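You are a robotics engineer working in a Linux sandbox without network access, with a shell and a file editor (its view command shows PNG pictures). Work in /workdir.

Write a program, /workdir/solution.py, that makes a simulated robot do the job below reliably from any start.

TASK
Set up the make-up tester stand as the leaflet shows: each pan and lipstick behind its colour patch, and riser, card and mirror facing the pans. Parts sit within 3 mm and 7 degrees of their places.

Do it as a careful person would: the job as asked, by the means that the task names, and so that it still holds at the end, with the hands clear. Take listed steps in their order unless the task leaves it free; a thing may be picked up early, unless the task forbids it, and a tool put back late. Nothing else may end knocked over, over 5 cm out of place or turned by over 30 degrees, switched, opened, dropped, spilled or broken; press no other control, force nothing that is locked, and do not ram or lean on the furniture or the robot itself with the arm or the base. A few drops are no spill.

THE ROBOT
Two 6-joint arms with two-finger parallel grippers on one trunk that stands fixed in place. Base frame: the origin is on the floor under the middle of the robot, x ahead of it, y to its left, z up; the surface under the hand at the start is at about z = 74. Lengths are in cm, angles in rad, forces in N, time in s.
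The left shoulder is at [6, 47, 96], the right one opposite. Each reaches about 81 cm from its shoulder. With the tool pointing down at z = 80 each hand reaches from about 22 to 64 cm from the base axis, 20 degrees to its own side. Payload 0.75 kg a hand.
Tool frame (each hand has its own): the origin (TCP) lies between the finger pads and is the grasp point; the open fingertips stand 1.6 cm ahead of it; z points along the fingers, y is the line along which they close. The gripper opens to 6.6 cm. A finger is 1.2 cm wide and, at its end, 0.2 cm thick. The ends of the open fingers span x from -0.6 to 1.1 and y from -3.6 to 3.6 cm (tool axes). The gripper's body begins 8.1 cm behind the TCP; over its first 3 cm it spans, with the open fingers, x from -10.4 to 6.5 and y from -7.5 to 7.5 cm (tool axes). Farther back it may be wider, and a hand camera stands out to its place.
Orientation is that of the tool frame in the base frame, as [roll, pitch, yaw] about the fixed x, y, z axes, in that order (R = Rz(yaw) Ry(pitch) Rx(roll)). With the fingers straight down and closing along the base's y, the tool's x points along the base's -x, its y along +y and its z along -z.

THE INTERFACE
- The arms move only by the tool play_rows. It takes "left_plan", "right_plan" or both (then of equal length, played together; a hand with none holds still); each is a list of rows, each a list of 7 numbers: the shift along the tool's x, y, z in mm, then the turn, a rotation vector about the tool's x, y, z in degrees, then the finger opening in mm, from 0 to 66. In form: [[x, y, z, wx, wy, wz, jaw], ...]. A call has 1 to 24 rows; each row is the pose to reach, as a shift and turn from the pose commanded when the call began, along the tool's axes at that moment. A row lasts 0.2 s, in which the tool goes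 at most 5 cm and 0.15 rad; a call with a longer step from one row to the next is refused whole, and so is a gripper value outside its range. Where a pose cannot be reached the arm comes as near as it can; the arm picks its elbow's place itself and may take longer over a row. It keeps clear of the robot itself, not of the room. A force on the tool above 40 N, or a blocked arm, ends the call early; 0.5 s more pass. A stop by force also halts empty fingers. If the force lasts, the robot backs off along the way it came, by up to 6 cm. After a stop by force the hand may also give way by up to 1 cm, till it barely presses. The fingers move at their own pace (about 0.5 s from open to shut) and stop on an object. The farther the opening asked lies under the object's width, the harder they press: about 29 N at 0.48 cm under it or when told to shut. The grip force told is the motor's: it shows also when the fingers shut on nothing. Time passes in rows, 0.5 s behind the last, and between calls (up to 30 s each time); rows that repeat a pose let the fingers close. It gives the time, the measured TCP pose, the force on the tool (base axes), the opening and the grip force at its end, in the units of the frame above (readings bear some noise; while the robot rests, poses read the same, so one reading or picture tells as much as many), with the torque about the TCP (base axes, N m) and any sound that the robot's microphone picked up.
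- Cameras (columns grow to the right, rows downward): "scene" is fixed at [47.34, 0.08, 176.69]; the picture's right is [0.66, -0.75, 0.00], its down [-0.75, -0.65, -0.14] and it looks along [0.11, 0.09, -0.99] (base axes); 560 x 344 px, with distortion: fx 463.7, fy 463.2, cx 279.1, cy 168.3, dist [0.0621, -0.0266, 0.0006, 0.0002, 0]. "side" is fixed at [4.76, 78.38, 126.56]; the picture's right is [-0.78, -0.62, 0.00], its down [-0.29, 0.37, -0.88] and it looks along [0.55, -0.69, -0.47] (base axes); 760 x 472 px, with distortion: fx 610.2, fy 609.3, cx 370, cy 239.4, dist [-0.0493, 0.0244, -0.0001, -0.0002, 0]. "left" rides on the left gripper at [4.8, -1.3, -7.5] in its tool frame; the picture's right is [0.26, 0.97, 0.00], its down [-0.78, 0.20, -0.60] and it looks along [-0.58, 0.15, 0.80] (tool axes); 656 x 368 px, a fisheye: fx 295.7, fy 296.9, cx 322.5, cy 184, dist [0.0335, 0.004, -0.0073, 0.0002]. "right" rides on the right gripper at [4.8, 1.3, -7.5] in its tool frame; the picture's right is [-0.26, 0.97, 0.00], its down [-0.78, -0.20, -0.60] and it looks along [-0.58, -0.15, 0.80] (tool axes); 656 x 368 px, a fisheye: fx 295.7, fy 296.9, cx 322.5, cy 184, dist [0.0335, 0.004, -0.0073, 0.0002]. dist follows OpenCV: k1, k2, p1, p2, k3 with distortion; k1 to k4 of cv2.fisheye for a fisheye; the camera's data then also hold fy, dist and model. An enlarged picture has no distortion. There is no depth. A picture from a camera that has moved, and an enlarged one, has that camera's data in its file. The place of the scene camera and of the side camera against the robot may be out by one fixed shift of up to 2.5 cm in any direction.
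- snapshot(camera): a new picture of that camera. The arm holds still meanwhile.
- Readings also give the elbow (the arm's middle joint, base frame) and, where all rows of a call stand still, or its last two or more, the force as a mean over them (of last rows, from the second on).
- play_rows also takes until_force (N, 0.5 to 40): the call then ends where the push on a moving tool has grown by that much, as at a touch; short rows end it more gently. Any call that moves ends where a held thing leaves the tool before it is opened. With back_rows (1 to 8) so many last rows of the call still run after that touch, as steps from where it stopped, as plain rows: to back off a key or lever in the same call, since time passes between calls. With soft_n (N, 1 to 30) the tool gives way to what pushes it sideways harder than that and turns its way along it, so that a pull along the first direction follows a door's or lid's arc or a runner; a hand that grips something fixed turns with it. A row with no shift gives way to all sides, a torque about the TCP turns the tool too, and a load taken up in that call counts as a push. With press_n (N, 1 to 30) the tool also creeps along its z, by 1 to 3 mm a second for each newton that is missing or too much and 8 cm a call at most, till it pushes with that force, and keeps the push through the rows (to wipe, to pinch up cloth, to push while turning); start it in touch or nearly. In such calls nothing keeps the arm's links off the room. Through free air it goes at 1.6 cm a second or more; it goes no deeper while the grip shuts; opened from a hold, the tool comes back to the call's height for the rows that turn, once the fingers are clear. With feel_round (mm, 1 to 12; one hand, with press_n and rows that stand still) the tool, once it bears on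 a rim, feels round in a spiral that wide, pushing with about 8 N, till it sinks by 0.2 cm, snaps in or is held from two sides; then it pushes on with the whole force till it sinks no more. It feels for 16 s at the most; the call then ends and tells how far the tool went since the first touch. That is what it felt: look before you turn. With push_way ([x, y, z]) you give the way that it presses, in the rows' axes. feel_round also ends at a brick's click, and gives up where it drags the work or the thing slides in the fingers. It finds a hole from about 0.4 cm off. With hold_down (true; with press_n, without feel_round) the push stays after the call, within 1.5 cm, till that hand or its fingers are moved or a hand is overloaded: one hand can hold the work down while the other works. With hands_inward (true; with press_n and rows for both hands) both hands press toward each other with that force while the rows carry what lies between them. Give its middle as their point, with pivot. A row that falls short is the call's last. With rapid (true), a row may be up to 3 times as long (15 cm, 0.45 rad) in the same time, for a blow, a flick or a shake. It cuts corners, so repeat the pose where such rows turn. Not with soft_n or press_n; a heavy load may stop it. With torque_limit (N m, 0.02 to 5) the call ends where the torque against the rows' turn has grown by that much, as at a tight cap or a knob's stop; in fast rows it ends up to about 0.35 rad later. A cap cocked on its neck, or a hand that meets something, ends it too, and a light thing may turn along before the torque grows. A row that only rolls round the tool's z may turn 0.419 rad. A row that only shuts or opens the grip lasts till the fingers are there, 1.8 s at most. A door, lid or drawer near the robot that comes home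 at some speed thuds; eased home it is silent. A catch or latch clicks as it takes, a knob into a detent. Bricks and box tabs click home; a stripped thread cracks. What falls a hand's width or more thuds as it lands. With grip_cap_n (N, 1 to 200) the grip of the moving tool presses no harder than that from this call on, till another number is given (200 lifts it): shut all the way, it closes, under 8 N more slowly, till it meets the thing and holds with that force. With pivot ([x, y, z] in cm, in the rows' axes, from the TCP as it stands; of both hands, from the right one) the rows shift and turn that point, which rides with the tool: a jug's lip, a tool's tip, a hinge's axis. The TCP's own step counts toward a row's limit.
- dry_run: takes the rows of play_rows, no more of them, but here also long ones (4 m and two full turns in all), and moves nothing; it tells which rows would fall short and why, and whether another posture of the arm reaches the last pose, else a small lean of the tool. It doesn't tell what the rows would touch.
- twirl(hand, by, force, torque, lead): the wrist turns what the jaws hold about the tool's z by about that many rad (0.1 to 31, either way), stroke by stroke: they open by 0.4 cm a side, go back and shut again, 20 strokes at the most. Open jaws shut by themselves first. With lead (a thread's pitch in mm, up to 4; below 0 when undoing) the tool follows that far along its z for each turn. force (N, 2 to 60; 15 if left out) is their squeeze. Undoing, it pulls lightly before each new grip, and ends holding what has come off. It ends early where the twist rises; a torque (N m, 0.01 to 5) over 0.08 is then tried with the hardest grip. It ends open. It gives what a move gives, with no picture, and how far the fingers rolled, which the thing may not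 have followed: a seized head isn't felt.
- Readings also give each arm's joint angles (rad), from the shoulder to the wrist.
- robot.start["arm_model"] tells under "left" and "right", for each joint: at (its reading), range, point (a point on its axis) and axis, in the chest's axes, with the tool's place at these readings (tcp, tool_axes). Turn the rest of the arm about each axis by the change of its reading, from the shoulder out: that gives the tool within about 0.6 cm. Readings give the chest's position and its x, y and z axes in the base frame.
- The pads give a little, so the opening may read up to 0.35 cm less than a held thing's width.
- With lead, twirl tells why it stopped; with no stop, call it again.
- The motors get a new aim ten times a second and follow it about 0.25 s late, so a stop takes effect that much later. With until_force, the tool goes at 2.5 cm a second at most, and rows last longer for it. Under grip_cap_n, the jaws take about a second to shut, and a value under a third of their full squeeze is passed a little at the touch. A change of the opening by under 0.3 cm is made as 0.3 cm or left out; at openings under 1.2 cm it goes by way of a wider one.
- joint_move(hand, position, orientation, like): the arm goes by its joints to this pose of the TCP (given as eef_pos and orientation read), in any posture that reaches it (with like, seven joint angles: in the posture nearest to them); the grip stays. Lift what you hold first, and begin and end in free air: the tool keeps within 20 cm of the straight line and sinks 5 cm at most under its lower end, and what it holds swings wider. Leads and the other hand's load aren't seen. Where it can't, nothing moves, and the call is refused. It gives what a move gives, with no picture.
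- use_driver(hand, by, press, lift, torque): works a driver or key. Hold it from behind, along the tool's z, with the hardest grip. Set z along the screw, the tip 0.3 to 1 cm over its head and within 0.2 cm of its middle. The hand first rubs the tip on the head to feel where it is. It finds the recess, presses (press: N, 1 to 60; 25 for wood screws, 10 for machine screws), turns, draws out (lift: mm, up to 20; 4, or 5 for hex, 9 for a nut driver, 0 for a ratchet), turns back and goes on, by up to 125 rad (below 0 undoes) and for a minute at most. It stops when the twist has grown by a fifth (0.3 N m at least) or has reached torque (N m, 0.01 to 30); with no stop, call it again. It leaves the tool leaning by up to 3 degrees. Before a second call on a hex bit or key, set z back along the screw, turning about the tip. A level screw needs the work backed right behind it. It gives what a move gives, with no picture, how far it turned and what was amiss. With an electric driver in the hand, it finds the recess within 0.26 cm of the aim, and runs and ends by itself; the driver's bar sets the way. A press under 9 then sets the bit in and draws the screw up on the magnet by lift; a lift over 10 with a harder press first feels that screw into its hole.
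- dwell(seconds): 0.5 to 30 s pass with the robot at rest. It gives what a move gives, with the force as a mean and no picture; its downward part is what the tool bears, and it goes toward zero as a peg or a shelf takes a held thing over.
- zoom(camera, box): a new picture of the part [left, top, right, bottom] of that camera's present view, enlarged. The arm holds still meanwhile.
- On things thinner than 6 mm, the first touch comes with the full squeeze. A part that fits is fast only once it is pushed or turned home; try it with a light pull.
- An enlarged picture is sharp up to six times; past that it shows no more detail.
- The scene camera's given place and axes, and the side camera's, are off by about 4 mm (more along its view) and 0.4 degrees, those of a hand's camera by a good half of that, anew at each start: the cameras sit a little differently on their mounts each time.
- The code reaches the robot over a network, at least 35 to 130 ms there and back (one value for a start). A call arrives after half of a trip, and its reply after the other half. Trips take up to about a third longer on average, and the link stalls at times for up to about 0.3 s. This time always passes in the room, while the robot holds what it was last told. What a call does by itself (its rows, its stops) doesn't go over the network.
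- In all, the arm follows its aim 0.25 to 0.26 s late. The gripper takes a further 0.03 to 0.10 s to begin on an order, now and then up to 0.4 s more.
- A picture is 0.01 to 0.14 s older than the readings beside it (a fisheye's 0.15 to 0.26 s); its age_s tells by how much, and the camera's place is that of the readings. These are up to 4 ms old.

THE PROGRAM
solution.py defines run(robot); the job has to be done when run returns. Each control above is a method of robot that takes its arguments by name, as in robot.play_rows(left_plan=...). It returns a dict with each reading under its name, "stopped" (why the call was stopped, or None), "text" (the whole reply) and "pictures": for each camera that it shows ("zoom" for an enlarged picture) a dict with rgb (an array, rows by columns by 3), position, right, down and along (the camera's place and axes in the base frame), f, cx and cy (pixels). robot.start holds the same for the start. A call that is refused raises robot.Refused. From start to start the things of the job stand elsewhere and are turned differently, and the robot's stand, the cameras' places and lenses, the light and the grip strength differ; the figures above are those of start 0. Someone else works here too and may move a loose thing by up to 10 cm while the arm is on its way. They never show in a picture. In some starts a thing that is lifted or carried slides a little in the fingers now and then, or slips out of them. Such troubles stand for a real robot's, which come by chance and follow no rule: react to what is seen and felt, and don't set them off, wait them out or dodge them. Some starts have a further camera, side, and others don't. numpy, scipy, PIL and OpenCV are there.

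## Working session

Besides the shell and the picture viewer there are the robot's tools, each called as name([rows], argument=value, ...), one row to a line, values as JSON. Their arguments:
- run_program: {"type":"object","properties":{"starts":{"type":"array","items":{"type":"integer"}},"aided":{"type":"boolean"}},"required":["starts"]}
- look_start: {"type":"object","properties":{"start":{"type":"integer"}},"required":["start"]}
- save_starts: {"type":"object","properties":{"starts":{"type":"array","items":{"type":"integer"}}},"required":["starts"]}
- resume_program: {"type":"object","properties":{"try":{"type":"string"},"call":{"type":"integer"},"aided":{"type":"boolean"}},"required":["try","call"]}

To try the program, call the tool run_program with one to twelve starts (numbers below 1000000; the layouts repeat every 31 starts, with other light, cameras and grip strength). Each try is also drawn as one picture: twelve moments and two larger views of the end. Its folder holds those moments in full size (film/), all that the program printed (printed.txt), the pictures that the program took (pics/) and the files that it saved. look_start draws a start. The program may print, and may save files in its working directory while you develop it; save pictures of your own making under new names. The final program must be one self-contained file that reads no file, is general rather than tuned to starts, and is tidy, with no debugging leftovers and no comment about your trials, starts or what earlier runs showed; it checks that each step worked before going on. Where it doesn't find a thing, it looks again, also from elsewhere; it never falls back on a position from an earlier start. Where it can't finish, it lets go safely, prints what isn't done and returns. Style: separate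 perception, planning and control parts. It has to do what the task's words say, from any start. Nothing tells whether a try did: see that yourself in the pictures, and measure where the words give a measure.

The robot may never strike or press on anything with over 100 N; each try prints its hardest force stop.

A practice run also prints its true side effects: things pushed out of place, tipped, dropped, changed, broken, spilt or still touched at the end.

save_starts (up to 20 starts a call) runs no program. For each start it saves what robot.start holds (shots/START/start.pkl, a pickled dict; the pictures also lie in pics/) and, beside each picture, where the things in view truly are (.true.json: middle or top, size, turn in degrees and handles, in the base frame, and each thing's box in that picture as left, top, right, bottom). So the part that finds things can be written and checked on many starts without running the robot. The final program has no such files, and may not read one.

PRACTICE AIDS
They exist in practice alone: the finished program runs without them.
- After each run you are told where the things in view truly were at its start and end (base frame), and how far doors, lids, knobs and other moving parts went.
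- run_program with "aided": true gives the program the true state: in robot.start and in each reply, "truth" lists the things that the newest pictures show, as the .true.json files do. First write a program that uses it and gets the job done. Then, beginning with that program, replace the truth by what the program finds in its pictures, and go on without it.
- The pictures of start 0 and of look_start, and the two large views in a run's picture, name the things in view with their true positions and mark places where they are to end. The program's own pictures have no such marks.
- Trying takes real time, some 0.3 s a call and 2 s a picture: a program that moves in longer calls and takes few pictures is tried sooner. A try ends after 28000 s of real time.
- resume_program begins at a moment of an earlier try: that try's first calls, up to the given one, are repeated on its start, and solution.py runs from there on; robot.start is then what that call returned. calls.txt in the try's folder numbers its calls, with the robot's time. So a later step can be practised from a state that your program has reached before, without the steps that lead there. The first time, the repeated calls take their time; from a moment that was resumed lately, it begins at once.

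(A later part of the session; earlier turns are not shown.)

```bash
cd /workdir && sed -n 830,1380p tmp/final_preview.py
```

```text
    profile = np.mean([view.sample(line + side * way[:, None]) for side in (-1.5, 0, 1.5)], axis=0)
    inside = (profile[:, :-8] + profile[:, 1:-7] + profile[:, 2:-6]) / 3
    outside = (profile[:, 8:] + profile[:, 7:-1] + profile[:, 6:-2]) / 3
    step = outside - inside
    slope = ((profile[:, 5:-3] - profile[:, 3:-5]) * unit(step)).sum(-1)
    inner, outer = outline.inner[:, None], outline.outer[:, None]
    fits_inner, fits_outer = colour_misfit(inside, inner), colour_misfit(outside, outer)
    glinting = 0.6 + np.minimum(colour_misfit(inside, inner, 0.45), colour_misfit(inside, inner, 0.85))
    fits_inner = np.where(GLOSSY[inner] & ~PALE[outer], np.minimum(fits_inner, glinting), fits_inner)
    contrast = (1 + 2 * FAINT[inner]) * length(step) / (0.1 + 0.1 * length(inside + outside))
    sameness = np.where(inner == outer, 15 * (length(outside) / (length(inside) + 0.01) - 0.82),
                        3 * (fits_inner - colour_misfit(outside, inner)) + 1.5)
    tint = hue_step(PALETTE[inner], PALETTE[outer])
    tinted = (hue_step(inside, outside) * tint).sum(-1) / (length(tint) ** 2 + 1e-6)
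    sameness = np.where(FAINT[inner], np.minimum(sameness, 3.2 - 8 * tinted), sameness)
    score = (np.minimum(contrast, 1) / (1 + (fits_inner / 1.6) ** 4) / (1 + np.exp(np.clip(sameness, -30, 30)))
             * np.where(outer >= 0, 0.35 + 0.65 / (1 + (fits_outer / 1.6) ** 4), 0.6))
    peak = np.zeros_like(slope, bool)
    peak[:, 1:-1] = (slope[:, 1:-1] >= slope[:, :-2]) & (slope[:, 1:-1] > slope[:, 2:])
    score *= peak * view.shows(line[:, 4:-4])
    best = np.argmax(score * np.exp(-0.5 * (steps[4:-4] / search) ** 2), axis=1).clip(1, 2 * search - 1)
    rows = np.arange(len(best))
    before, at, after = (slope[rows, best + side] for side in (-1, 0, 1))
    fraction = np.clip(0.5 * (before - after) / np.minimum(before - 2 * at + after, -1e-6), -0.5, 0.5)
    return start + (steps[4:-4][best] + fraction)[:, None] * normal, normal, score[rows, best]


def filling(view, shape, pose, others):
    """The share of a shape that the view should show, and how well the picture has its colours there."""
    points, eye = carry(pose, shape.fillers), view.pose[:3, 3]
    rays = unit(points - eye)
    depth, colour = cast(eye, rays, [(shape, pose)])
    seen = view.shows(view.pixels(points)) & (cast(eye, rays, others)[0] > depth)
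    plain = seen & (colour != COLOUR_INDEX['glass'])
    return seen.mean(), view.has(points[plain], colour[plain]).sum() / max(plain.sum(), 1)


def miscoloured(view, part, pose, others, glint=False):
    """Whether the picture has at pose the colour of a sister of the part. Where a glint may pale it, only more vivid ones count."""
    least = VIVIDNESS[part.shape.inner[0]] if glint else 0
    fills = [filling(view, one.shape, pose, others)[1] for one in part.sisters if VIVIDNESS[one.shape.inner[0]] > least]
    return bool(fills) and max(fills) > filling(view, part.shape, pose, others)[1] + 0.17


def print_match(view, shape, pose, others):
    """How much more the shape's marks look like print than like their ground, from -1 to 1; 0 if none shows.

    Glass may show any colour, so it is known by not having that of its ground all over.
    """
    eye, votes = view.pose[:3, 3], []
    for mark in shape.marks:
        points = carry(pose, 0.5 * mark.points + 0.5 * mark.points.mean(0))
        rays = unit(points - eye)
        seen = (rays @ pose[:3, :3] @ mark.normal < -0.25) & (cast(eye, rays, others)[0] > length(points - eye))
        printed, ground = (view.has(points, COLOUR_INDEX[colour]) for colour in (mark.colour, mark.ground))
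        printed = 1 - np.percentile(ground, 25) if mark.colour == 'glass' else printed
        votes += list(seen * view.shows(view.pixels(points)) * (printed - ground))
    return np.mean(votes)


def hole_match(view, shape, pose, others):
    """How clearly the top of the riser shows the rims of its holes, from -1 to 1; 0 if it does not show."""
    eye = view.pose[:3, 3]
    rims = carry(pose, [(x - RISER_AT[0] + side, 0, shape.points[:, 2].max()) for x in COLUMNS for side in (-1.1, 1.1)])
    rays, pixels = unit(rims - eye), view.pixels(rims[:, None] + np.linspace(-0.4, 0.4, 5)[:, None] * pose[:3, 0])
    seen = (rays @ pose[:3, 2] < -0.25) & (cast(eye, rays, others)[0] > length(rims - eye)) & view.shows(pixels).all(1)
    contrast = np.ptp(np.log(view.sample(pixels) + 0.03), axis=1).max(1)
    return np.mean(seen * np.clip(contrast / 0.25 - 1, -1, 1))


def unexplained(view, bodies):
    """A copy of the view in which all that looks like one of the bodies is painted over as table."""
    pixels = np.dstack(np.meshgrid(*(np.arange(0, side, 2) for side in view.size)))
    rays = unit(np.dstack([(pixels - view.centre) / view.focal, np.ones(pixels.shape[:2])])) @ view.pose[:3, :3].T
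    colour = cast(view.pose[:3, 3], rays.reshape(-1, 3), bodies)[1].reshape(pixels.shape[:2])
    known = np.uint8((colour >= 0) & (likeness(view.image[::2, ::2], colour) > 0.3))
    known = cv2.resize(cv2.morphologyEx(known, cv2.MORPH_CLOSE, np.ones((3, 3))), tuple(view.size))
    rest = copy.copy(view)
    rest.image = np.where(known[..., None], PALETTE[COLOUR_INDEX['table']], view.image)
    rest.maps, rest.mapped = np.zeros_like(view.maps), set()
    return rest


def spread(x=0.0, y=0.0, z=0.0, rx=0.0, ry=0.0, rz=0.0):
    """How far a pose may be off: columns of shifts (cm) and turns (given in degrees)."""
    sizes = np.r_[x, y, z, np.radians([rx, ry, rz])]
    return np.diag(sizes)[:, sizes > 0]


def moved_spread(columns, frame):
    """A spread given in the axes of frame, in the axes in which frame itself is given."""
    (x, y, z), turn = frame[:3, 3], frame[:3, :3] @ columns[3:]
    return np.vstack([frame[:3, :3] @ columns[:3] + np.array([(0, -z, y), (z, 0, -x), (-y, x, 0)]) @ turn, turn])


def level_spread(pose, shift, turn):
    """The spread, in its own axes, of a thing at pose that may slide and turn on the table."""
    return moved_spread(spread(shift, shift, rz=turn), rigid(pose[:3, :3].T))


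def askew_spread(shape, shift, turn):
    """The spread of a shape that may shift and turn about its middle in every way."""
    return moved_spread(spread(shift, shift, shift, turn, turn, turn), shifted(*shape.middle))


@dataclass(eq=False)
class Fit:
    """A shape's pose, free within spread (its own axes) on the fit that carries it, and how well the pictures bear it out.

    Of the seen points of its outline, share lie on a matching edge; of those on edges across its length, ends.
    Of its body, shown should be in the pictures; fill tells how well the colour matches there.
    """
    shape: Shape
    pose: np.ndarray
    spread: np.ndarray = field(default_factory=spread)
    carrier: 'Fit' = None
    seen: int = 0
    share: float = 0.0
    ends: float = 1.0
    shown: float = 0.0
    fill: float = 0.0

    @property
    def in_view(self):
        return self.shown > 0.55 or self.shown > 0.3 and self.seen > 250

    @property
    def convincing(self):
        return self.seen >= 40 and self.share > 0.56 and self.fill > 0.55

    @property
    def slid(self):
        """Whether a long shape may lie elsewhere along its length, with only its sides on their edges."""
        return self.shape.radius > LONG and self.share > 0.4 and self.ends < 0.25

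    @property
    def gone(self):
        return self.seen >= 40 and self.share < 0.3 and self.share + self.fill < 0.5

    @property
    def good(self):
        return self.seen >= 20 and self.share > (min(0.45, 0.68 - 0.45 * self.fill) if self.fill > 0.25 else 0.75)


def pooled(fits):
    """The first of the fits, judged by how well the pictures bear out all of them."""
    seen, share, shown, fill, area = np.array([(fit.seen, fit.share, fit.shown, fit.fill, fit.shape.areas.sum()) for fit in fits]).T
    return replace(fits[0], seen=seen.sum(), share=np.average(share, weights=seen + 1e-6),
                   shown=np.average(shown, weights=area), fill=np.average(fill, weights=shown * area + 1e-6))


def fit_shapes(views, fits, others=(), riders=(), camera_spread=None, searches=(10, 6, 3, 3), start=0.0):
    """Moves the shapes, and the first view's camera within camera_spread (its own axes), onto the pictures' edges.

    others are bodies that stand in the world, riders are bodies given in that camera's axes.
    start tells how far out along the columns of all the spreads the search begins.
    Gives how far the camera went along the columns of camera_spread, and the covariance of that.
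    """
    def around(fit):
        return [*others, *((shape, views[0].pose @ pose) for shape, pose in riders),
                *((other.shape, other.pose) for other in fits if other is not fit)]

    def ground(fit):
        return fit.carrier.pose if fit.carrier else np.eye(4)

    def move():
        views[0].pose = camera @ twist(camera_spread @ state[camera_slot])
        for fit, origin in zip(fits, origins):
            fit.pose = ground(fit) @ origin @ twist(fit.spread @ state[slots[fit]])

    camera_spread = spread() if camera_spread is None else camera_spread
    bounds = np.cumsum([camera_spread.shape[1], *(fit.spread.shape[1] for fit in fits)])
    camera_slot, slots = slice(bounds[0]), {fit: slice(*pair) for fit, *pair in zip(fits, bounds, bounds[1:])}
    camera, origins, state = views[0].pose, [inverse(ground(fit)) @ fit.pose for fit in fits], np.zeros(bounds[-1]) + start
    move()
    for search in searches:
        found = []
        for view, fit in itertools.product(views, fits):
            outline = visible_outline(view, fit.shape, fit.pose, around(fit))
            found.append((view, fit, outline, *find_edges(view, outline, fit.pose, search)))
        for tolerance in np.geomspace(0.8 * search, max(0.3 * search, 0.8), 4):
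            information, pull, matches = np.eye(len(state)), -state, {fit: [] for fit in fits}
            for view, fit, outline, pixels, normal, weight in found:
                seen = carry(inverse(view.pose) @ fit.pose, outline.points)
                miss = ((pixels - view.lens(seen)) * normal).sum(1)
                slope = np.column_stack([normal, -(normal * seen[:, :2]).sum(1) / seen[:, 2]]) * view.focal / seen[:, 2:]
                slope, jacobian, link = np.hstack([slope, np.cross(seen, slope)]), np.zeros((len(seen), len(state))), fit
                if view is views[0]:
                    jacobian[:, camera_slot] = -slope @ camera_spread
                while link:
                    jacobian[:, slots[link]] = slope @ moved_spread(link.spread, inverse(view.pose) @ link.pose)
                    link = link.carrier
                telling = np.where(PALE[outline.inner], PALE_WORTH, 1)
                trust = weight * telling ** (2 * (search > 6)) / (1 + (miss / tolerance) ** 2) ** 2 / (1.2 * tolerance) ** 2
                information += jacobian.T @ (trust[:, None] * jacobian)
                pull += jacobian.T @ (trust * miss)
                matches[fit].extend(zip((weight > 0.2) & (np.abs(miss) < 1.6), telling, np.abs(outline.ways[:, 0]) < 0.5))
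            state += np.linalg.solve(information, pull)
            move()
    for fit, matched in matches.items():
        shown, fill = np.transpose([filling(view, fit.shape, fit.pose, around(fit)) for view in views])
        hits, telling, across = np.transpose([(0, 1e-6, 0), *matched])
        fit.seen, fit.share = len(matched), np.average(hits, weights=telling)
        fit.ends = (hits @ across + 3) / (across.sum() + 3)
        fit.shown, fit.fill = shown.max(), np.average(fill, weights=shown + 1e-6)
    return state[camera_slot], np.linalg.inv(information)[camera_slot, camera_slot]


WORK_AREA = np.array([(x, y, z) for x in (24, 84) for y in (-36, 60) for z in (TABLE_Z, TABLE_Z + 8)])
PERCHES = (0.8, 1.7, 2.7, 4.2)  # heights over the table at which a dropped part may come to rest on the base


def ring_round(footprint, count=32):
    """Points a little way round a footprint, level with its lowest one, and the outward direction at each."""
    rim = ConvexHull(np.vstack([footprint[:, :2] + step for step in circle(0.7, 8)]))
    rim = rim.points[np.r_[rim.vertices, rim.vertices[0]]]
    along = np.r_[0, np.cumsum(length(np.diff(rim, axis=0)))]
    ring = np.column_stack([np.interp(np.linspace(0, along[-1], count + 1), along, column) for column in rim.T])
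    ring = np.insert(ring, 2, footprint[:, 2].min(), axis=1)
    return (ring[1:] + ring[:-1]) / 2, np.cross(unit(np.diff(ring, axis=0)), (0, 0, 1))


def promise(view, shape, pose, ring, others):
    """How well the picture has a shape's colours, and table at the points ring, where nothing hides them."""
    (shown, fill), eye = filling(view, shape, pose, others), view.pose[:3, 3]
    free = view.shows(view.pixels(ring)) & (cast(eye, unit(ring - eye), [(shape, pose), *others])[0] > length(ring - eye))
    return (shown > 0.25) * fill * (view.has(ring[free], COLOUR_INDEX['table']).sum() + 0.7) / (free.sum() + 1)


def guesses(view, shape, rest, yaws, others):
    """The poses on the table, in the attitude rest, at which the picture best shows the shape's colours with table around."""
    rest = shifted(*-carry(rest, shape.solids[0].points.mean(0))[:2]) @ rest
    footprint, fillers, eye = carry(rest, shape.solids[0].points), carry(rest, shape.fillers[:40]), view.pose[:3, 3]
    size, (ring, outward) = length(footprint[:, :2]).max(), ring_round(footprint)
    frames = [turned('z', yaw) for yaw in yaws]
    sides = np.column_stack([circle(0.7, 8), np.full(8, 0.7)])
    colours = np.array([cast(80 * side, unit(fillers - 80 * side), [(shape, rest)])[1] for side in sides])
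    commonest = np.array([[np.bincount(row).argmax()] for row in colours])

    step = 0.5 if size < 3 else 1.0
    grid = np.mgrid[WORK_AREA[0, 0]:WORK_AREA[-1, 0]:step, WORK_AREA[0, 1]:WORK_AREA[-1, 1]:step].reshape(2, -1).T
    places = np.column_stack([grid, np.full(len(grid), TABLE_Z)])
    places = places[view.resolves(places, size)]
    chief = np.flatnonzero(np.bincount(colours.ravel()) > 0.1 * colours.size)
    likely = np.zeros(len(places), bool)
    for height in np.percentile(fillers[:, 2], (40,) if size < 3 else (15, 50, 90)):
        points = places + (0, 0, height)
        coloured = np.flatnonzero(np.max([view.has(points, colour) for colour in chief], axis=0) > 0.4)
        likely[coloured] |= cast(eye, unit(points[coloured] - eye), others)[0] > length(points[coloured] - eye)
    places, scores, poses = places[likely], [], []
    edges = np.random.default_rng(0).choice(np.flatnonzero(shape.outer < 0), 100)
    first, second = (normals[edges] @ rest[:3, :3].T for normals in (shape.first, shape.second))
    halo = carry(rest, shape.edge_points[edges]) + 0.5 * (first + second)
    for frame in frames:
        toward = unit(eye - places) @ frame[:3, :3]
        side = np.argmax(toward @ sides.T, axis=1)
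        facing, rim = toward @ outward.T > -0.1, (toward @ first.T) * (toward @ second.T) < 0
        bare = view.has(places[:, None] + carry(frame, ring), COLOUR_INDEX['table'])
< truncated lines 259-263 >
...4:
        turn, place = np.unravel_index(np.argmax(scores), scores.shape)
        frame = shifted(*places[place]) @ frames[turn]
        poses.append((scores[turn, place] * promise(view, shape, frame @ rest, carry(frame, ring), others) ** 2, frame @ rest))
        alike = np.abs(wrapped(yaws - yaws[turn])) < (95 if size < 3 else 25)
        scores[np.ix_(alike, length(places - places[place]) < 1.2 + 0.08 * size)] = 0
    poses.sort(key=lambda entry: -entry[0])
    return [pose for score, pose in poses[:int(5 + size ** 2 / 20)] if score > 0.0005]


def stands_free(view, fit, others):
    """Whether the picture shows the bare table round the foot of a fitted shape."""
    outline = visible_outline(view, fit.shape, fit.pose, others)
    points = carry(fit.pose, outline.points + 0.6 * outline.outward)
    low = (points[:, 2] < TABLE_Z + 3.2) & (outline.outer == COLOUR_INDEX['table'])
    return view.has(points[low], COLOUR_INDEX['table']).sum() > 0.6 * low.sum()


def merit(fit):
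    return fit.fill * (fit.share - 0.35) * fit.seen ** 0.3


def worth(view, scene, thing, fit, others):
    """The merit of a thing's fit. The riser looks much alike on each of its long faces, but for its holes."""
    return merit(fit) + (hole_match(view, thing.shape, fit.pose, others) if thing is scene.riser else 0)


def mix_ups(shape, period=360):
    """Steps to the poses that a fit is apt to confuse: slid along or reversed for a long shape, turned a little for a square one."""
    if shape.radius > LONG:
        return [shifted(x=slide * shape.radius) @ turned('z', yaw) for slide in np.linspace(-0.45, 0.45, 7) for yaw in (0, 180)]
    return [turned('z', yaw) for yaw in (30, 60) if period == 90]


def search(view, scene, thing, riders=(), camera_spread=None):
    """The best fit of a thing, with all that sits in it, anywhere on the table that the view shows; or None.

    With camera_spread the view's pose is refined along with it.
    """
    def tried(pose):
        fit, view.pose = Fit(shape, pose, level_spread(pose, 1.5, 15)), start
        fit_shapes([view], [fit], [TABLE, *bodies], riders, camera_spread, searches)
        return fit, view.pose

    def refined(fit, camera):
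        """Once more from there, with play for all that sits in the thing."""
        view.pose, fits = camera, {thing: Fit(thing.shape, fit.pose, fit.spread)}
        for one in scene.load(thing):
            fits[one] = Fit(one.shape, fits[one.parent].pose @ one.offset, one.spread, fits[one.parent])
        fit_shapes([view], list(fits.values()), [TABLE, *bodies], riders, camera_spread, searches[-4:])
        whole = not any(one.gone for one in fits.values())
        return replace(pooled(list(fits.values())), shape=shape) if whole else fit, view.pose

    def by_merit(entries):
        return sorted(entries, key=lambda entry: -worth(view, scene, thing, entry[0], hiding))

    shape, bodies, start = scene.assembly(thing), scene.bodies([thing, *scene.load(thing)]), view.pose
    hiding, small = [*bodies, *((rider, start @ pose) for rider, pose in riders)], shape.radius < SMALL
    searches = (12, 7, 4, 3) if small else FAR
    found = [] if thing.pose is None else [refined(*tried(thing.pose))]
    if not (found and found[0][0].share > 0.7):
        found = by_merit([*found, *(tried(pose) for rest in thing.rests for pose in guesses(view, shape, *rest, hiding))])
    if found and 0.3 < found[0][0].share < 0.8:
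        found = by_merit([*found, *(tried(found[0][0].pose @ step) for step in mix_ups(shape, thing.period))])
    if not small:
        found[:2] = [refined(*entry) if entry[0].share > 0.25 else entry for entry in found[:2]]
    rivals = [body for body in bodies if small or body[0].radius > SMALL]
    for fit, view.pose in by_merit(found):
        if fit.convincing and fit.in_view and not miscoloured(view, thing, fit.pose, hiding) and (
                thing is scene.base
                or stands_free(view, fit, [TABLE, *hiding]) and not any(clash(shape, fit.pose, *body) for body in rivals)):
            return fit
    view.pose = start
    return None


def search_seats(view, scene, thing, riders):
    """Notes a lost thing if the view shows it at one of its seats."""
    for seat in thing.seats:
        if thing.strayed and seat.host.pose is not None:
            fit = Fit(thing.shape, seat.pose, spread(0.3, 0.3, 0.3, 3, 3, 3))
            fit_shapes([view], [fit], [TABLE, *scene.bodies([thing])], riders, searches=NEAR)
            if fit.convincing and fit.in_view:
                thing.put(fit.pose, seat.host)


def search_dropped(view, scene, part, riders):
    """Notes a dropped part if the view shows it on the table or, clearly better, lying on other things."""
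    plain, bodies, fits = search(view, scene, part, riders), scene.bodies(), []
    hiding = [*bodies, *((rider, view.pose @ pose) for rider, pose in riders)]
    novel = unexplained(view, [TABLE, *hiding])
    for (rest, yaws), height in () if plain and plain.share > 0.8 else itertools.product(part.rests, PERCHES):
        for pose in guesses(novel, part.shape, shifted(z=height) @ rest, yaws, hiding)[:3]:
            fits.append(Fit(part.shape, pose, askew_spread(part.shape, 0.6, 12)))
            fit_shapes([view], fits[-1:], [TABLE, *bodies], riders, searches=FAR)
    fits = [fit for fit in fits if fit.convincing and fit.in_view and not miscoloured(view, part, fit.pose, hiding)
            and abs(min(gap_between(part.shape, fit.pose, *body) for body in bodies)) < 0.7]
    best = max(fits + [plain] * bool(plain), default=None,
               key=lambda fit: worth(view, scene, part, fit, hiding) + 0.6 * (fit is plain))
    if best:
        scene.settle(part, best.pose, perched=best is not plain)


def search_all(view, scene, riders=()):
    """Notes every missing thing that the view shows: the larger first, and among equals the most convincing."""
    for thing in scene.missing:
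        search_seats(view, scene, thing, riders)
        if thing.pose is None and thing.dropped and not thing.sought:
            search_dropped(view, scene, thing, riders)
    for size in sorted({round(thing.shape.radius) for thing in scene.missing}, reverse=True):
        fits = {thing: fit for thing in scene.missing
                if round(thing.shape.radius) == size and (fit := search(view, scene, thing, riders))}
        for thing in sorted(fits, key=lambda thing: -merit(fits[thing])):
            clashes = any(clash(thing.shape, fits[thing].pose, *body) for body in scene.bodies())
            fit = search(view, scene, thing, riders) if clashes else fits[thing]
            if fit:
                scene.settle(thing, fit.pose)


def mount_from_fingers(picture, told_tool, opening):
    """The pose of a hand's camera in the axes of its fingers, from their outline in its picture."""
    view = View(picture)
    view.pose = inverse(told_tool) @ view.pose
    fit_shapes([view], [Fit(finger_shape(opening), np.eye(4))], camera_spread=spread(0.2, 0.2, 0.3, 0.2, 0.2, 0.2),
               searches=(16, 10, 6, 3, 3))
    return view.pose


def riders_of(arm):
    """The arm's hand and load in the axes of its camera."""
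    to_camera = inverse(arm.pose @ arm.mount)
    return [(shape, to_camera @ pose) for shape, pose in arm.bodies()]


def camera_play(arm):
    return moved_spread(arm.calibration.spread(), inverse(arm.mount))


def in_sight(view, thing):
    points = carry(inverse(view.pose) @ thing.pose, thing.shape.fillers)
    return (view.shows(view.lens(points)) & (points[:, 2] > 1)).any()


def anchor(view, arm, scene):
    """Finds the base in the arm's view and calibrates the arm on it; if the arm is calibrated, the base may have been moved."""
    base = scene.base
    fit = search(view, scene, base, riders_of(arm), camera_play(arm))
    if fit is None:
        return False
    if base.pose is None or arm.anchored and length(six_of(inverse(base.pose) @ fit.pose) * (1, 1, 1, 20, 20, 20)) > 3.5:
        scene.settle(base, fit.pose)
    elif arm.anchored:
        arm.calibration.distrust()
    elif abs(wrapped(yaw_of(fit.pose) - yaw_of(base.pose))) > 90:
        base.put(base.pose @ turned('z', 180))
    arm.anchored = True
    arm.calibration.learn_pose(base.pose @ inverse(fit.pose) @ view.pose @ inverse(arm.mount))
    view.pose = arm.pose @ arm.mount
    return True


def locked(fits, scene):
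    """Whether the base, with all that sits in it, shows where the fits have it."""
    return scene.base in fits and pooled([fit for thing, fit in fits.items() if thing.root is scene.base]).share > 0.48


def adrift(fits, scene):
    """Whether much of the base should show, and does not."""
    return scene.base in fits and fits[scene.base].seen > 150 and not locked(fits, scene)


def align(view, arm, scene, others=(), searches=NEAR):
    """Brings the arm's calibration and all standing things in its view up to date; gives the fit of each."""
    def fitted(widths, latitude):
        view.pose, fits = arm.pose @ arm.mount, {}
        for thing in scene.standing():
            if any(in_sight(view, one) for one in (thing, *scene.load(thing))):
                fits[thing] = Fit(thing.shape, thing.expected, thing.spread, fits.get(thing.parent))
        steps, covariance = fit_shapes([view], list(fits.values()), [TABLE, *others], riders_of(arm), latitude * camera_play(arm), widths)
        return fits, view.pose, latitude * steps, latitude ** 2 * covariance

    result = fitted(searches, 1)
    if adrift(result[0], scene) and locked((wider := fitted(FARTHEST, 2))[0], scene):
        result = wider
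    fits, found, steps, covariance = result
    if any(fit.good for fit in fits.values()) and not adrift(fits, scene):
        arm.calibration.learn(steps, covariance, found @ inverse(arm.mount))
    view.pose = arm.pose @ arm.mount
    for thing, fit in fits.items():
        if thing is not scene.base and any(fits[one].good for one in (thing, *scene.load(thing)) if one in fits):
            pose = (thing.parent.pose @ inverse(fit.carrier.pose) if thing.parent else view.pose @ inverse(found)) @ fit.pose
            thing.put(pose if thing.parent or thing.perched else levelled(pose, fit.pose), thing.parent)
            thing.doubt = min(thing.doubt, 0.3)
    return fits


def review(view, scene, fits, riders):
    """Gives up the loose things that the view does not bear out, and seeks anew those whose load it does not show."""
    for thing, fit in fits.items():
        if thing in scene.standing() and thing.parent is None and thing is not scene.base \
                and view.resolves(fit.pose[:3, 3], thing.shape.radius):
            load = [fits[one] for one in scene.load(thing) if one in fits]
            whole, far = pooled([fit, *load]), length(fit.pose[:3, 3] - view.pose[:3, 3]) > 20
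            hiding = [*scene.bodies([thing]), *((rider, view.pose @ pose) for rider, pose in riders)]
            if fit.in_view and (fit.convincing or whole.convincing):
                thing.credit += thing.credit < 3
            elif fit.in_view and max(fit.share, whole.share) < (0.45 if thing.credit else 0.7):
                thing.credit -= 1
            absent = fit.in_view and (fit.gone and not whole.good or miscoloured(view, thing, fit.pose, hiding, far))
            if absent or thing.credit < 0 or any(fits[one].slid for one in scene.parts if one.root is thing and one in fits):
                thing.lose()
            elif load and pooled(load).in_view and pooled(load).gone and (again := search(view, scene, thing, riders)):
                scene.settle(thing, again.pose)


def check_front(views, scene, part, others):
    """Gathers evidence on which way a part faces that looks alike from both sides but for its print.

    Of a riser that has toppled, it matters instead which way its holes face.
    """
    if not part.shape.marks or part.done:
        return
    match, axis = (hole_match, 'y') if part is scene.riser and lean_of(part.pose) > 45 else (print_match, 'z')
    around, flip = [*scene.bodies([part]), *others], turned_about(part.shape.middle, axis, 180)
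    for view in views:
        part.front_evidence += match(view, part.shape, part.pose, around) - match(view, part.shape, part.pose @ flip, around)
    if part.front_evidence < -0.2:
        part.offset, part.front_evidence = part.offset @ flip, -part.front_evidence


def fit_part(views, part, play, others, enough=0.42):
    """Finds a part that may be off by play, given in its own axes, in views whose poses are known.

    Where not enough of its outline shows there, it is sought farther off.
    """
    def fitted(pose, columns, start=0):
        fit = Fit(part.shape, pose, columns)
        fit_shapes(views, [fit], [TABLE, *others], searches=searches, start=start)
        return fit

    def tried(columns):
        for start in (0, *np.kron(np.eye(columns.shape[1]), [[3.5], [-3.5]])):
            yield (fit := fitted(part.pose, columns, start))
            if fit.share > max(enough, 0.85 - 0.5 * fit.fill):
                return

    searches = (40, 22, 12, 6, 3, 3) if part.shape.radius > LONG else (22, 12, 6, 3, 3)
    fits = list(tried(play))
    if all(fit.share < 0.42 or fit.slid for fit in fits):
        farther = [*tried(3 * play), *(fitted(part.pose @ step, 3 * play) for step in mix_ups(part.shape))]
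        fits += [fit for fit in farther if fit.convincing]
    fit = max(fits, key=lambda one: merit(one) + 0.1 * (one is fits[0]))
    if fit.good:
        part.put(fit.pose, part.parent)
    return fit


def check_seat(views, scene, part, others):
    """Judges from these views whether a part that was let go at its place sits there; if not, it counts as not done."""
    if not (part.done and views):
        return
    part.doubt, others = 0.1, [*scene.bodies([part]), *others]
    seated = Fit(part.shape, part.expected, part.spread)
    fit_shapes(views, [seated], [TABLE, *others], searches=(6, 4, 3))
    part.put(seated.pose, part.parent)
    free = fit_part(views, part, spread(0.15, 0.15, 0.2, 3, 3, 3 * (part.period > 45)), others)
    miss = inverse(part.seated.pose) @ free.pose
    astray = length(miss[:2, 3]) > 0.45 or miss[2, 3] > 0.35 or length(vector_of(miss)) > math.radians(9)
    if seated.gone and seated.fill < 0.18 and seated.in_view and not free.good:
        part.lose()
    elif astray and free.convincing and (free.share > seated.share + 0.15 or seated.share > 0.75):
        part.seated = None
    elif astray:
        part.put(seated.pose, part.parent)


def play_in_fingers(part):
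    """How far a held part may have slid since it was last seen, in its own axes."""
    return moved_spread(spread(0.2, 0.04, 0.2, 0.7, 3, 0.7), inverse(part.offset) @ shifted(*FINGERTIP))


# ---------------------------------------------------------------------------
# Kinematics
# ---------------------------------------------------------------------------

JOINTS = [0, 1, 3, 4, 5, 6]


def about_y(angle):
```

```bash
cd /workdir && sed -n 1380,1880p tmp/final_preview.py
```

```text
def about_y(angle):
    cos, sin = math.cos(angle), math.sin(angle)
    return np.array([[cos, 0, sin], [0, 1, 0], [-sin, 0, cos]])


def about_z(angle):
    cos, sin = math.cos(angle), math.sin(angle)
    return np.array([[cos, -sin, 0], [sin, cos, 0], [0, 0, 1]])


class Chain:
    """An arm's links. Its joints are waist, shoulder, elbow, forearm roll, wrist bend and wrist roll."""

    def __init__(self, model, chest):
        at = np.array(model['at'])[JOINTS]
        _, self.shoulder, elbow, _, wrist, _ = np.array(model['point'])[JOINTS] + chest
        self.side = np.sign(model['axis'][0][2])
        ahead, _, up = about_z(self.side * at[0]).T @ (elbow - self.shoulder)
        self.upper, self.crook = math.hypot(ahead, up), math.atan2(ahead, up) - at[1]
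        self.forearm, self.hand = length(wrist - elbow), length(np.add(model['tcp'], chest) - wrist)
        self.limits = np.array(model['range'])[JOINTS] + np.outer((0.1, 0.04, 0.1, 0.1, 0.1, 0.1), (1, -1))
        self.limits[2, 0], self.limits[4, 0] = self.crook + 0.3, 0.15

    def frames(self, joints):
        """The poses of the forearm, at the wrist, and of the tool."""
        waist = about_z(self.side * joints[0])
        forearm = waist @ about_y(joints[1] + joints[2]) @ about_z(self.side * joints[3])
        tool = forearm @ about_y(joints[4]) @ about_z(self.side * joints[5])
        wrist = self.shoulder + self.upper * waist @ about_y(joints[1] + self.crook)[:, 2] + self.forearm * forearm[:, 2]
        return rigid(forearm, wrist), rigid(tool, wrist + self.hand * tool[:, 2])

    def tool(self, joints):
        return self.frames(joints)[1]

    def jacobian(self, joints):
        """The tool's shift and turn, in its own axes, for a step of each joint."""
        back = inverse(self.tool(joints))
        return np.column_stack([six_of(back @ self.tool(joints + 1e-5 * step)) / 1e-5 for step in np.eye(6)])

    def solve(self, pose):
        """The joints that bring the tool to pose, or as near to it as the stretched arm comes."""
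        x, y, z = pose[:3, 3] - self.hand * pose[:3, 2] - self.shoulder
        heading = math.atan2(y, x)
        cos = (x * x + y * y + z * z - self.upper ** 2 - self.forearm ** 2) / (2 * self.upper * self.forearm)
        bend = math.acos(min(max(cos, -1), 1))
        lean = math.atan2(math.hypot(x, y), z) - math.atan2(self.forearm * math.sin(bend),
                                                            self.upper + self.forearm * math.cos(bend))
        wrist = (about_z(heading) @ about_y(lean + bend)).T @ pose[:3, :3]
        return np.array([self.side * heading, lean - self.crook, bend + self.crook,
                         self.side * math.atan2(wrist[1, 2], wrist[0, 2]), math.acos(min(max(wrist[2, 2], -1), 1)),
                         self.side * math.atan2(wrist[2, 1], -wrist[2, 0])])

    def room(self, joints):
        """How far the joints keep within their limits, in rad; below 0 outside them."""
        return min((joints - self.limits[:, 0]).min(), (self.limits[:, 1] - joints).min())

    def travel(self, start, end):
        """About how far the fastest point of the hand goes between two postures."""
        step = six_of(inverse(self.tool(start)) @ self.tool(end))
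        return max(length(step[:3]) + 12 * length(step[3:]), 12 * np.abs(end - start).max())


class Calibration:
    """Where the tool truly is at given joint readings, as learnt from the hand's pictures.

    The state holds an offset for each joint, a shift of the whole arm, an offset of the tool on its wrist,
    and a further one that holds near one posture only.
    """
    LASTING = np.r_[0.02, 0.012, 0.012, 0.045, 0.045, 0.045, 1.8, 1.8, 1.0, 0.18, 0.1, 0.15, 0.005, 0.005, 0.001]
    PASSING = np.repeat([0.13, 0.005], 3)

    def __init__(self, chain, joints):
        self.chain, self.posture = chain, joints
        self.state, self.covariance = np.zeros(21), np.diag(np.r_[self.LASTING, self.PASSING] ** 2)

    @property
    def tool_offset(self):
        return twist(self.state[9:15] + self.state[15:])

    def frames(self, joints):
        forearm, tool = self.chain.frames(joints + self.state[:6])
        shift = shifted(*self.state[6:9])
        return shift @ forearm, shift @ tool @ self.tool_offset

    def solve(self, pose):
        return self.chain.solve(shifted(*-self.state[6:9]) @ pose @ inverse(self.tool_offset)) - self.state[:6]

    def move_to(self, joints):
        """Forgets as much of the rest as no longer holds at these joints."""
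        keep = 0.95 * math.exp(-length(joints - self.posture))
        fading = np.r_[np.ones(15), np.full(6, keep)]
        self.posture, self.state = joints, self.state * fading
        self.covariance *= np.outer(fading, fading)
        self.covariance[15:, 15:] += (1 - keep ** 2) * np.diag(self.PASSING ** 2)

    def distrust(self):
        self.covariance = self.covariance + np.diag(np.r_[0.3 * self.LASTING, 2 * self.PASSING] ** 2)

    def spread(self):
        """How far the tool may be off, in its own axes."""
        shift = np.vstack([self.frames(self.posture)[1][:3, :3].T, np.zeros((3, 3))])
        slopes = np.hstack([self.chain.jacobian(self.posture + self.state[:6]), shift, np.eye(6), np.eye(6)])
        return slopes @ np.linalg.cholesky(self.covariance)

    def learn(self, steps, covariance, tool):
        """Takes in a fit that went by steps along the columns of spread() and found the tool there."""
        root = np.linalg.cholesky(self.covariance)
        self.state, self.covariance = self.state + root @ steps, root @ covariance @ root.T
        self.state[15:] += six_of(inverse(self.frames(self.posture)[1]) @ tool)

    def learn_pose(self, tool):
        """Takes in a rough measurement of the tool's pose."""
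        sizes = np.repeat([0.3, 0.01], 3)
        slopes, miss = self.spread() / sizes[:, None], six_of(inverse(self.frames(self.posture)[1]) @ tool) / sizes
        covariance = np.linalg.inv(slopes.T @ slopes + np.eye(len(self.state)))
        self.learn(covariance @ slopes.T @ miss, covariance, tool)


class DeadBand:
    """How far the aim of each soft joint has to lead it: by a sag, and by a slack toward the way it goes."""
    SLACK = np.array([0.0022, 0.020, 0.0063, 0.0028, 0.0032, 0.0027])
    WANDER = np.array([0.0025, 0.008, 0.005, 0.004, 0.004, 0.004])
    TREMOR = np.repeat([0.04, 0.0022], 3)

    def __init__(self, chain):
        self.chain, self.sag, self.slack = chain, np.zeros(6), self.SLACK.copy()
        self.covariance = np.diag(np.r_[2 * self.WANDER, 0.2 * self.SLACK] ** 2)

    def lead(self, joints, ways):
        """The farther the links reach out, the more their weight bears on the shoulder and the elbow."""
        upper = self.chain.upper * math.sin(joints[1] + self.chain.crook)
        fore = self.chain.forearm * math.sin(joints[1] + joints[2])
        weight = np.array([0, 7 + 0.48 * upper + 0.28 * fore, 0.48 * fore - 6, 0, 0, 0]) / 1000
        return self.sag - weight + ways * self.slack * (1, 0.62 + 0.009 * (upper + fore), 1, 1, 1, 1)

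    def blur(self, travel):
        """Sag and slack change with the posture."""
        self.covariance += min(travel, 1.5) * np.diag(np.r_[self.WANDER, 0.08 * self.SLACK] ** 2)

    def learn(self, joints, ways, shortfall):
        """Takes in by how much the joints missed their goal."""
        moved = ways != 0
        slopes = np.hstack([np.eye(6), np.diag(ways)])[moved]
        tremor = np.linalg.solve(self.chain.jacobian(joints), np.diag(self.TREMOR))[moved]
        noise = tremor @ tremor.T + np.diag((0.0005 + 0.05 * self.SLACK[moved]) ** 2)
        gain = self.covariance @ slopes.T @ np.linalg.inv(slopes @ self.covariance @ slopes.T + noise)
        change = gain @ shortfall[moved]
        self.covariance -= gain @ slopes @ self.covariance
        self.sag, self.slack = self.sag + change[:6], np.clip(self.slack + change[6:], 0.4 * self.SLACK, 2 * self.SLACK)


# ---------------------------------------------------------------------------
# Planning
# ---------------------------------------------------------------------------

STANDOFF, HOVER, RELEASE_ROOM = 6.0, 2.0, 0.7
MEETING_AT = (40, 0, 99)
BLOCKED = 100.0


def room_bodies(scene, without=()):
    """All that stands in the way. Parts at their places count as upright, since they give way within their play."""
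    wall = [] if scene.leaflet.pose is None else [(WALL, scene.leaflet.pose)]
    return [TABLE, TRUNK, *wall, *((thing.shape, thing.seated.pose if thing.done else thing.pose) for thing in scene.standing(without))]


class Obstacles:
    """Bodies to keep clear of."""

    def __init__(self, bodies):
        self.bodies = bodies
        self.middles = np.array([carry(pose, shape.middle) for shape, pose in bodies])
        self.radii = np.array([shape.radius for shape, _ in bodies])

    def crowding(self, shape, pose, least, ample):
        """A cost for each body that comes nearer to the shape than ample; BLOCKED if nearer than least."""
        near = length(self.middles - carry(pose, shape.middle)) < self.radii + shape.radius + ample
        gaps = np.array([gap_between(shape, pose, *self.bodies[index], ample) for index in np.flatnonzero(near)])
        return (((ample - gaps) / (ample - least)) ** 2 + BLOCKED * (gaps < least)).sum()

    def hand_cost(self, arm, tool, opening, finger_room=(0.02, 0.7)):
        return (self.crowding(finger_shape(round(opening, 1)), tool, *finger_room)
                + self.crowding(palm_shape(arm.chain.side), tool, 0.4, 2.5))

    def arm_cost(self, arm, joints, opening, finger_room=(0.02, 0.7)):
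        forearm, tool = arm.calibration.frames(joints)
        return self.hand_cost(arm, tool, opening, finger_room) + self.crowding(FOREARM, forearm, 1, 3)


def strain(arm, tools):
    """A cost of coming near the joints' limits at these poses of the tool; BLOCKED if one is out of reach."""
    room = math.inf
    for tool in tools:
        room = min(room, arm.chain.room(arm.calibration.solve(tool)))
        if room < 0:
            return BLOCKED
    return 8 * max(0.35 - room, 0) ** 2


class Stop:
    """An arm picks a part up from a seat, or sets it down there."""

    def __init__(self, arm, grasp, seat, picking, obstacles):
        if grasp.righting is not None and seat.host is None and not picking:
            seat = Seat(None, seat.offset @ grasp.righting)
        self.arm, self.grasp, self.seat, self.obstacles = arm, grasp, seat, obstacles
        self.opening = grasp.opening if picking else grasp.width + RELEASE_ROOM
        entry, holding = (seat.pose @ grasp.entry, seat.turned(grasp.tipping)) if picking else (seat.pose @ grasp.pose, seat)
        self.tools = [entry, holding.raised(seat.depth + HOVER) @ grasp.pose, entry @ shifted(z=-STANDOFF)]
        self.strain = strain(arm, self.tools) + seat.slant / 4

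    def cost(self):
        cost = self.strain
        for tool, opening, weight in zip(self.tools, (self.opening, self.grasp.width, self.opening), (1, 0.5, 0.5)):
            if cost < BLOCKED:
                crowding = self.obstacles.arm_cost(self.arm, self.arm.calibration.solve(tool), opening)
                cost += crowding if crowding >= BLOCKED else weight * crowding
        return cost


@dataclass
class Hold:
    """An arm holds the part already."""
    arm: object
    grasp: Grasp
    strain = cost = 0.0

    @classmethod
    def of(cls, arm):
        return cls(arm, replace(arm.grasp, pose=inverse(arm.load.offset), cost=0, lean=0))


def stops(hands, part, seat, picking, obstacles):
    """For each (arm, grasp) of hands that reaches the seat, its stops: one for each way in which the part may lie there."""
    seats = [seat.turned(turn) for turn in part.turns]
    if not picking:
        seats = [one.slanted(slant) for one in seats for slant in part.slants]
    every = {hand: [Stop(*hand, one, picking, obstacles) for one in seats] for hand in hands}
    return {hand: near for hand, options in every.items() if (near := [stop for stop in options if stop.strain < BLOCKED])}


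def cheapest(options, trials=60):
    """The cost and the steps of the cheapest of options, which lists (fixed cost, steps); BLOCKED and None if none is free."""
    best, best_cost = None, BLOCKED
    for bound, fixed, steps in sorted(((fixed + sum(step.strain for step in steps), fixed, steps)
                                       for fixed, steps in options), key=lambda entry: entry[0]):
        trials -= best is not None
        if bound >= best_cost or trials < 0:
            break
        cost = fixed
        for step in steps:
            cost += step.cost if cost < best_cost else 0
        if cost < best_cost:
            best, best_cost = steps, cost
    return best_cost, best


def direct_leg(picks, places, trials=60):
    """The best pick and place with the same arm and grasp."""
    return cheapest([(grasp.cost, (pick, place)) for arm, grasp in picks
                     for pick in picks[arm, grasp] for place in places.get((arm, grasp), ())], trials)


def free_stops(options, count=50):
    """The best free stop of each arm and grasp, for the cheapest of them."""
    best = (cheapest([(0, (stop,)) for stop in some], 2)[1] for some in options.values())
    return sorted((steps[0] for steps in best if steps), key=lambda stop: stop.cost + stop.grasp.cost)[:count]


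def free_spots(scene, obstacles, cost):
    """The places on the table with room for a part, the cheapest first."""
    table = ConvexHull(np.vstack(list(scene.trodden.values()))).equations
    spots = [spot for spot in np.mgrid[24:84:2.5, -36:60:2.5].reshape(2, -1).T if (table[:, :2] @ spot + table[:, 2]).max() < -1.5]
    return (spot for spot in sorted(spots, key=cost) if obstacles.crowding(SPOT, standing(*spot, 0), 0.1, 0.2) == 0)


def table_leg(scene, part, picks, places, obstacles):
    """The best pick and place that leave the part on the table where it can be taken straight to its place."""
    legs = (resting_leg(scene, part, rest, picks, places, obstacles) for rest, _ in part.rests if not (part.stand and rest is UPRIGHT))
    return next((leg for leg in legs if leg[1]), (BLOCKED, None))


def resting_leg(scene, part, rest, picks, places, obstacles):
    """A table_leg that leaves the part in the attitude rest."""
    def remoteness(spot):
        return 0.1 * length(spot - part.pose[:2, 3]) + sum(
            min((max(length(spot - arm.chain.shoulder[:2]) - 50, 0) ** 2 / 20 for arm, _ in hands), default=0)
            for hands in (picks, places))

    best_cost, best, period = BLOCKED, None, part.period if rest is UPRIGHT else 360
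    rest = shifted(*-carry(rest, part.shape.middle)[:2]) @ rest
    for count, spot in enumerate(itertools.islice(free_spots(scene, obstacles, remoteness), 80)):
        for yaw in range(count * 20 % 45, period, 45):
            seat = Seat(None, standing(*spot, yaw) @ rest)
            if obstacles.crowding(part.shape, seat.raised(0.6), 0.3, 0.5) == 0:
                first, leg = direct_leg(picks, stops(picks, part, seat, False, obstacles), 5)
                second = direct_leg(stops(places, part, seat, True, obstacles), places, 5)[0] if leg else 0
                if first + second < best_cost:
                    best_cost, best = first + second, leg
        if best_cost < 1.5 + 0.5 * count:
            break
    return best_cost, best


def return_leg(scene, arm):
    """The stop at which the arm can put its load back into the stand that it came from; or None."""
    part, hold = arm.load, Hold.of(arm)
    if part.stand is None or part.stand.host.pose is None:
        return None
    places = stops([(arm, hold.grasp)], part, part.stand, False, Obstacles(room_bodies(scene, [part])))
    steps = direct_leg({(arm, hold.grasp): [hold]}, places)[1]
    return steps and steps[1]


def shedding(scene, arm):
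    """A pose of the tool in which its load, as it hangs now, just touches the table where it has room to topple; or None."""
    part, obstacles = arm.load, Obstacles(room_bodies(scene))
    x, y, _ = carry(part.pose, part.shape.middle)
    drop = TABLE_Z + 0.1 - carry(part.pose, part.shape.points)[:, 2].min()

    def risk(spot):
        return length(spot - (x, y)) + 20 * obstacles.crowding(SPOT, standing(*spot, 0), 0, 2 * part.shape.radius)

    for spot in free_spots(scene, obstacles, risk):
        tool = shifted(*spot - (x, y), drop) @ arm.pose
        if strain(arm, [tool, shifted(z=HOVER) @ tool]) + obstacles.hand_cost(arm, tool, arm.grasp.width + RELEASE_ROOM) \
                + obstacles.crowding(part.shape, tool @ part.offset, 0.05, 0.1) < BLOCKED:
            return tool
    return None


class Meeting:
    """The arm of one stop hands a part over to that of another, which takes it turned about its axis by turn."""
    strain = 0.0

    def __init__(self, give, take, turn, poses, strains):
        self.give, self.take, self.turn, self.poses, self.strains = give, take, turn, poses, strains
        self.pose = None

    def cost(self):
        give, take = self.give, self.take
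        cost = 0
        for back, gape in ((0, 0), (0, 2), (STANDOFF / 2, 2)):
            for staying, moving, frame in ((give, take, self.turn), (take, give, inverse(self.turn))):
                hand = Obstacles([(shape, staying.grasp.pose)
                                  for shape in (finger_shape(round(staying.grasp.width, 1)), palm_shape(staying.arm.chain.side))])
                tool = frame @ moving.grasp.pose @ shifted(z=-back)
                cost += hand.hand_cost(moving.arm, tool, moving.grasp.width + gape, (0.5, 2.5))
                if cost >= BLOCKED:
                    return cost
        costs = (self.strains(give.arm, give.grasp, 0) + self.strains(take.arm, take.grasp, round(yaw_of(self.turn)))
                 + [lean_of(pose) / 60 for pose in self.poses])
        self.pose = self.poses[np.argmin(costs)]
        return cost / 3 + costs.min()


def passing_leg(part, picks, places):
    """The best pick by one arm, place by the other and meeting of the two."""
    poses = [standing(*MEETING_AT[:2], yaw, MEETING_AT[2]) @ turned('x', nod) @ turned('y', sway) @ shifted(*-part.shape.middle)
             for yaw in range(0, 360, 30) for nod in (-35, 0, 35) for sway in (-35, 0, 35)]

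    @functools.cache
    def strains(arm, grasp, yaw):
        tools = [pose @ turned('z', yaw) @ grasp.pose for pose in poses]
        return np.array([strain(arm, [tool, tool @ shifted(z=-STANDOFF - 2)]) + 0.1 * abs(arm.calibration.solve(tool)[3])
                         for tool in tools])

    return cheapest([(sum(stop.grasp.cost + stop.cost - stop.strain for stop in (give, take)),
                      (give, take, Meeting(give, take, turn, poses, strains)))
                     for give, take in itertools.product(free_stops(picks), free_stops(places))
                     if give.arm is not take.arm for turn in part.turns[::2]], 150)


def hands_for(part, arms):
    return [(arm, grasp) for arm in arms for grasp in part.grasps if (arm, grasp) not in part.failed]


def relay_leg(scene, part, arms):
    """Steps that hand a held part to the other arm only for that to hand it back in a better grasp; or None."""
    hold = Hold.of(part.parent)
    held, hands = {(hold.arm, hold.grasp): [hold]}, [(arm, grasp) for arm, grasp in hands_for(part, arms) if not grasp.lean]
    relays = {hand: [Hold(*hand)] for hand in hands if passing_leg(part, held, {hand: [Hold(*hand)]})[1]}
    back = passing_leg(part, relays, stops(hands, part, part.home, False, Obstacles(room_bodies(scene))))[1]
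    return back and passing_leg(part, held, {(back[0].arm, back[0].grasp): [back[0]]})[1]


def clearing_leg(scene, part, arms):
    """If a neighbour leaves no room to pick the part up: that neighbour, and the steps that put it aside on the table."""
    def is_free(without):
        return bool(free_stops(stops(hands_for(part, arms), part, part.seat, True, Obstacles(room_bodies(scene, without)))))

    loose = [other for other in scene.parts if other in scene.standing([part]) and other.rests and not other.done]
    for other in [] if is_free([part]) else sorted(loose, key=lambda other: length(other.place - part.place))[:3]:
        if is_free([part, other]):
            hands, obstacles = hands_for(other, arms), Obstacles(room_bodies(scene, [other]))
            picks, places = (stops(hands, other, seat, seat is not other.home, obstacles) for seat in (other.seat, other.home))
            return other, table_leg(scene, other, picks, places, obstacles)[1]
    return None, None


def plan(scene, part, arms):
    """The next steps for a part: a pick or a hold, a place, and maybe a meeting between them. None if there is no way."""
    obstacles = Obstacles(room_bodies(scene, [part, *scene.load(part)]))
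    hands = hands_for(part, arms)
    if part.parent in arms:
        hold = Hold.of(part.parent)
        picks = {(hold.arm, hold.grasp): [hold]}
        hands += list(picks) * ((hold.arm, hold.arm.grasp) not in part.failed)
    else:
        picks = stops(hands, part, part.seat, True, obstacles)
    cost, steps = direct_leg(picks, stops([hand for hand in hands if hand in picks], part, part.home, False, obstacles))
    if cost > 3.5:
        places = stops([(arm, grasp) for arm, grasp in hands if not grasp.lean], part, part.home, False, obstacles)
        other_cost, other = passing_leg(part, picks, places) if part.stand else (BLOCKED, None)
        if not part.stand or part.parent is None and not (steps or other):
            other_cost, other = table_leg(scene, part, picks, places, obstacles)
        if other_cost + 1.5 < cost:
            cost, steps = other_cost, other
    return cost, steps


def corner_first(stop):
    """How a card goes into its slot: the seat at which one corner dips in, well short of the slot's end,
    and the poses by which the card is then slid to that end and levelled."""
    def way(side):
        tipped, end = turned_about((6 * side, 0, 0), 'y', 6 * side), seat.pose @ shifted(0.3 * side, 0, seat.depth - 0.65)
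        return Seat(seat.host, seat.offset @ shifted(x=-side) @ tipped, seat.depth), [end @ tipped, end]

    def cost(side):
        tools = [way(side)[0].raised(height) @ grasp.pose for height in (0, HOVER)]
        return strain(stop.arm, tools) - 0.2 * side * carry(grasp.pose, FINGERTIP)[0]

    seat, grasp = stop.seat, stop.grasp
    return way(min((-1, 1), key=cost))


def route(arm, goal, obstacles):
    """Postures that lead from where the arm is to the joints goal, raised and drawn back as far as is needed."""
    def aside(joints, rise, back):
        tool = arm.calibration.frames(joints)[1]
        inward = unit((arm.chain.shoulder - tool[:3, 3]) * (1, 1, 0))
        return np.clip(arm.calibration.solve(shifted(*back * inward + (0, 0, rise)) @ tool), *arm.chain.limits.T)

    def cost_at(joints):
        cost = obstacles.arm_cost(arm, joints, arm.width if arm.load else max(arm.width, arm.jaw), (0.1, 1.5))
        if arm.load:
            cost += obstacles.crowding(arm.load.shape, arm.calibration.frames(joints)[1] @ arm.load.offset, 0.2, 1.8)
        return cost

    best, best_cost = None, math.inf
    for rise, back in sorted(itertools.product((0, 3, 6, 10, 15, 21), (0, 5, 11)), key=sum):
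        corners = [arm.joints, aside(arm.joints, rise, back), aside(goal, rise, back), goal] if rise + back else [arm.joints, goal]
        cost = 0.04 * (rise + back)
        for joints in (start + share * (end - start) for start, end in zip(corners, corners[1:])
                       for share in np.linspace(0, 1, int(arm.chain.travel(start, end) / 2.5) + 2)[1:]):
            cost += max(cost_at(joints) - 0.2, 0) if cost < best_cost else 0
        if cost < best_cost:
            best, best_cost = corners[1:], cost
    return best


def viewing(arm, target, distance, slant):
    """The tool's pose from which its camera sees the target, looking down at it by slant from the plumb line."""
    ahead = np.subtract(target, arm.chain.shoulder)
    sight = turned('z', math.degrees(math.atan2(ahead[1], ahead[0]))) @ turned('y', 180 - slant)
    return shifted(*target) @ sight @ shifted(z=-distance) @ turned('y', 12) @ shifted(*-arm.mount[:3, 3])


def watching(arm, eye, target):
    """The tool's pose with its camera at eye and the target in view."""
    x, y, z = np.subtract(target, eye)
    sight = turned('z', math.degrees(math.atan2(y, x))) @ turned('y', math.degrees(math.atan2(math.hypot(x, y), z)))
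    return shifted(*eye) @ sight @ turned('y', 15) @ shifted(*-arm.mount[:3, 3])


def fronting(arm, pose, obstacles):
    """A pose of the tool, well clear of all things, from which its camera has a full view of a part's face; or None."""
    sights = [carry(turned('z', 180 + aside * arm.chain.side) @ turned('y', -rise), (distance, 0, 0))
              for aside in range(10, 111, 10) for rise in (30, 40, 50) for distance in (28, 35, 42)]
    for sight in sorted(sights, key=lambda sight: length(sight) / 100 - abs(unit(sight) @ pose[:3, 1])):
        tool = watching(arm, pose[:3, 3] + sight, carry(pose, (0, 0, 3)))
        if tool[0, 3] > 24 and strain(arm, [tool]) < 0.5 \
                and obstacles.arm_cost(arm, arm.calibration.solve(tool), WIDEST, (5, 6)) < 0.1:
            return tool
    return None

# ---------------------------------------------------------------------------
# Control
# ---------------------------------------------------------------------------

WIDE_BOX = [100, 0, 550, 200]
STILL = 0.0005


class Trouble(Exception):
    """A step did not work out."""


def eased(count):
```

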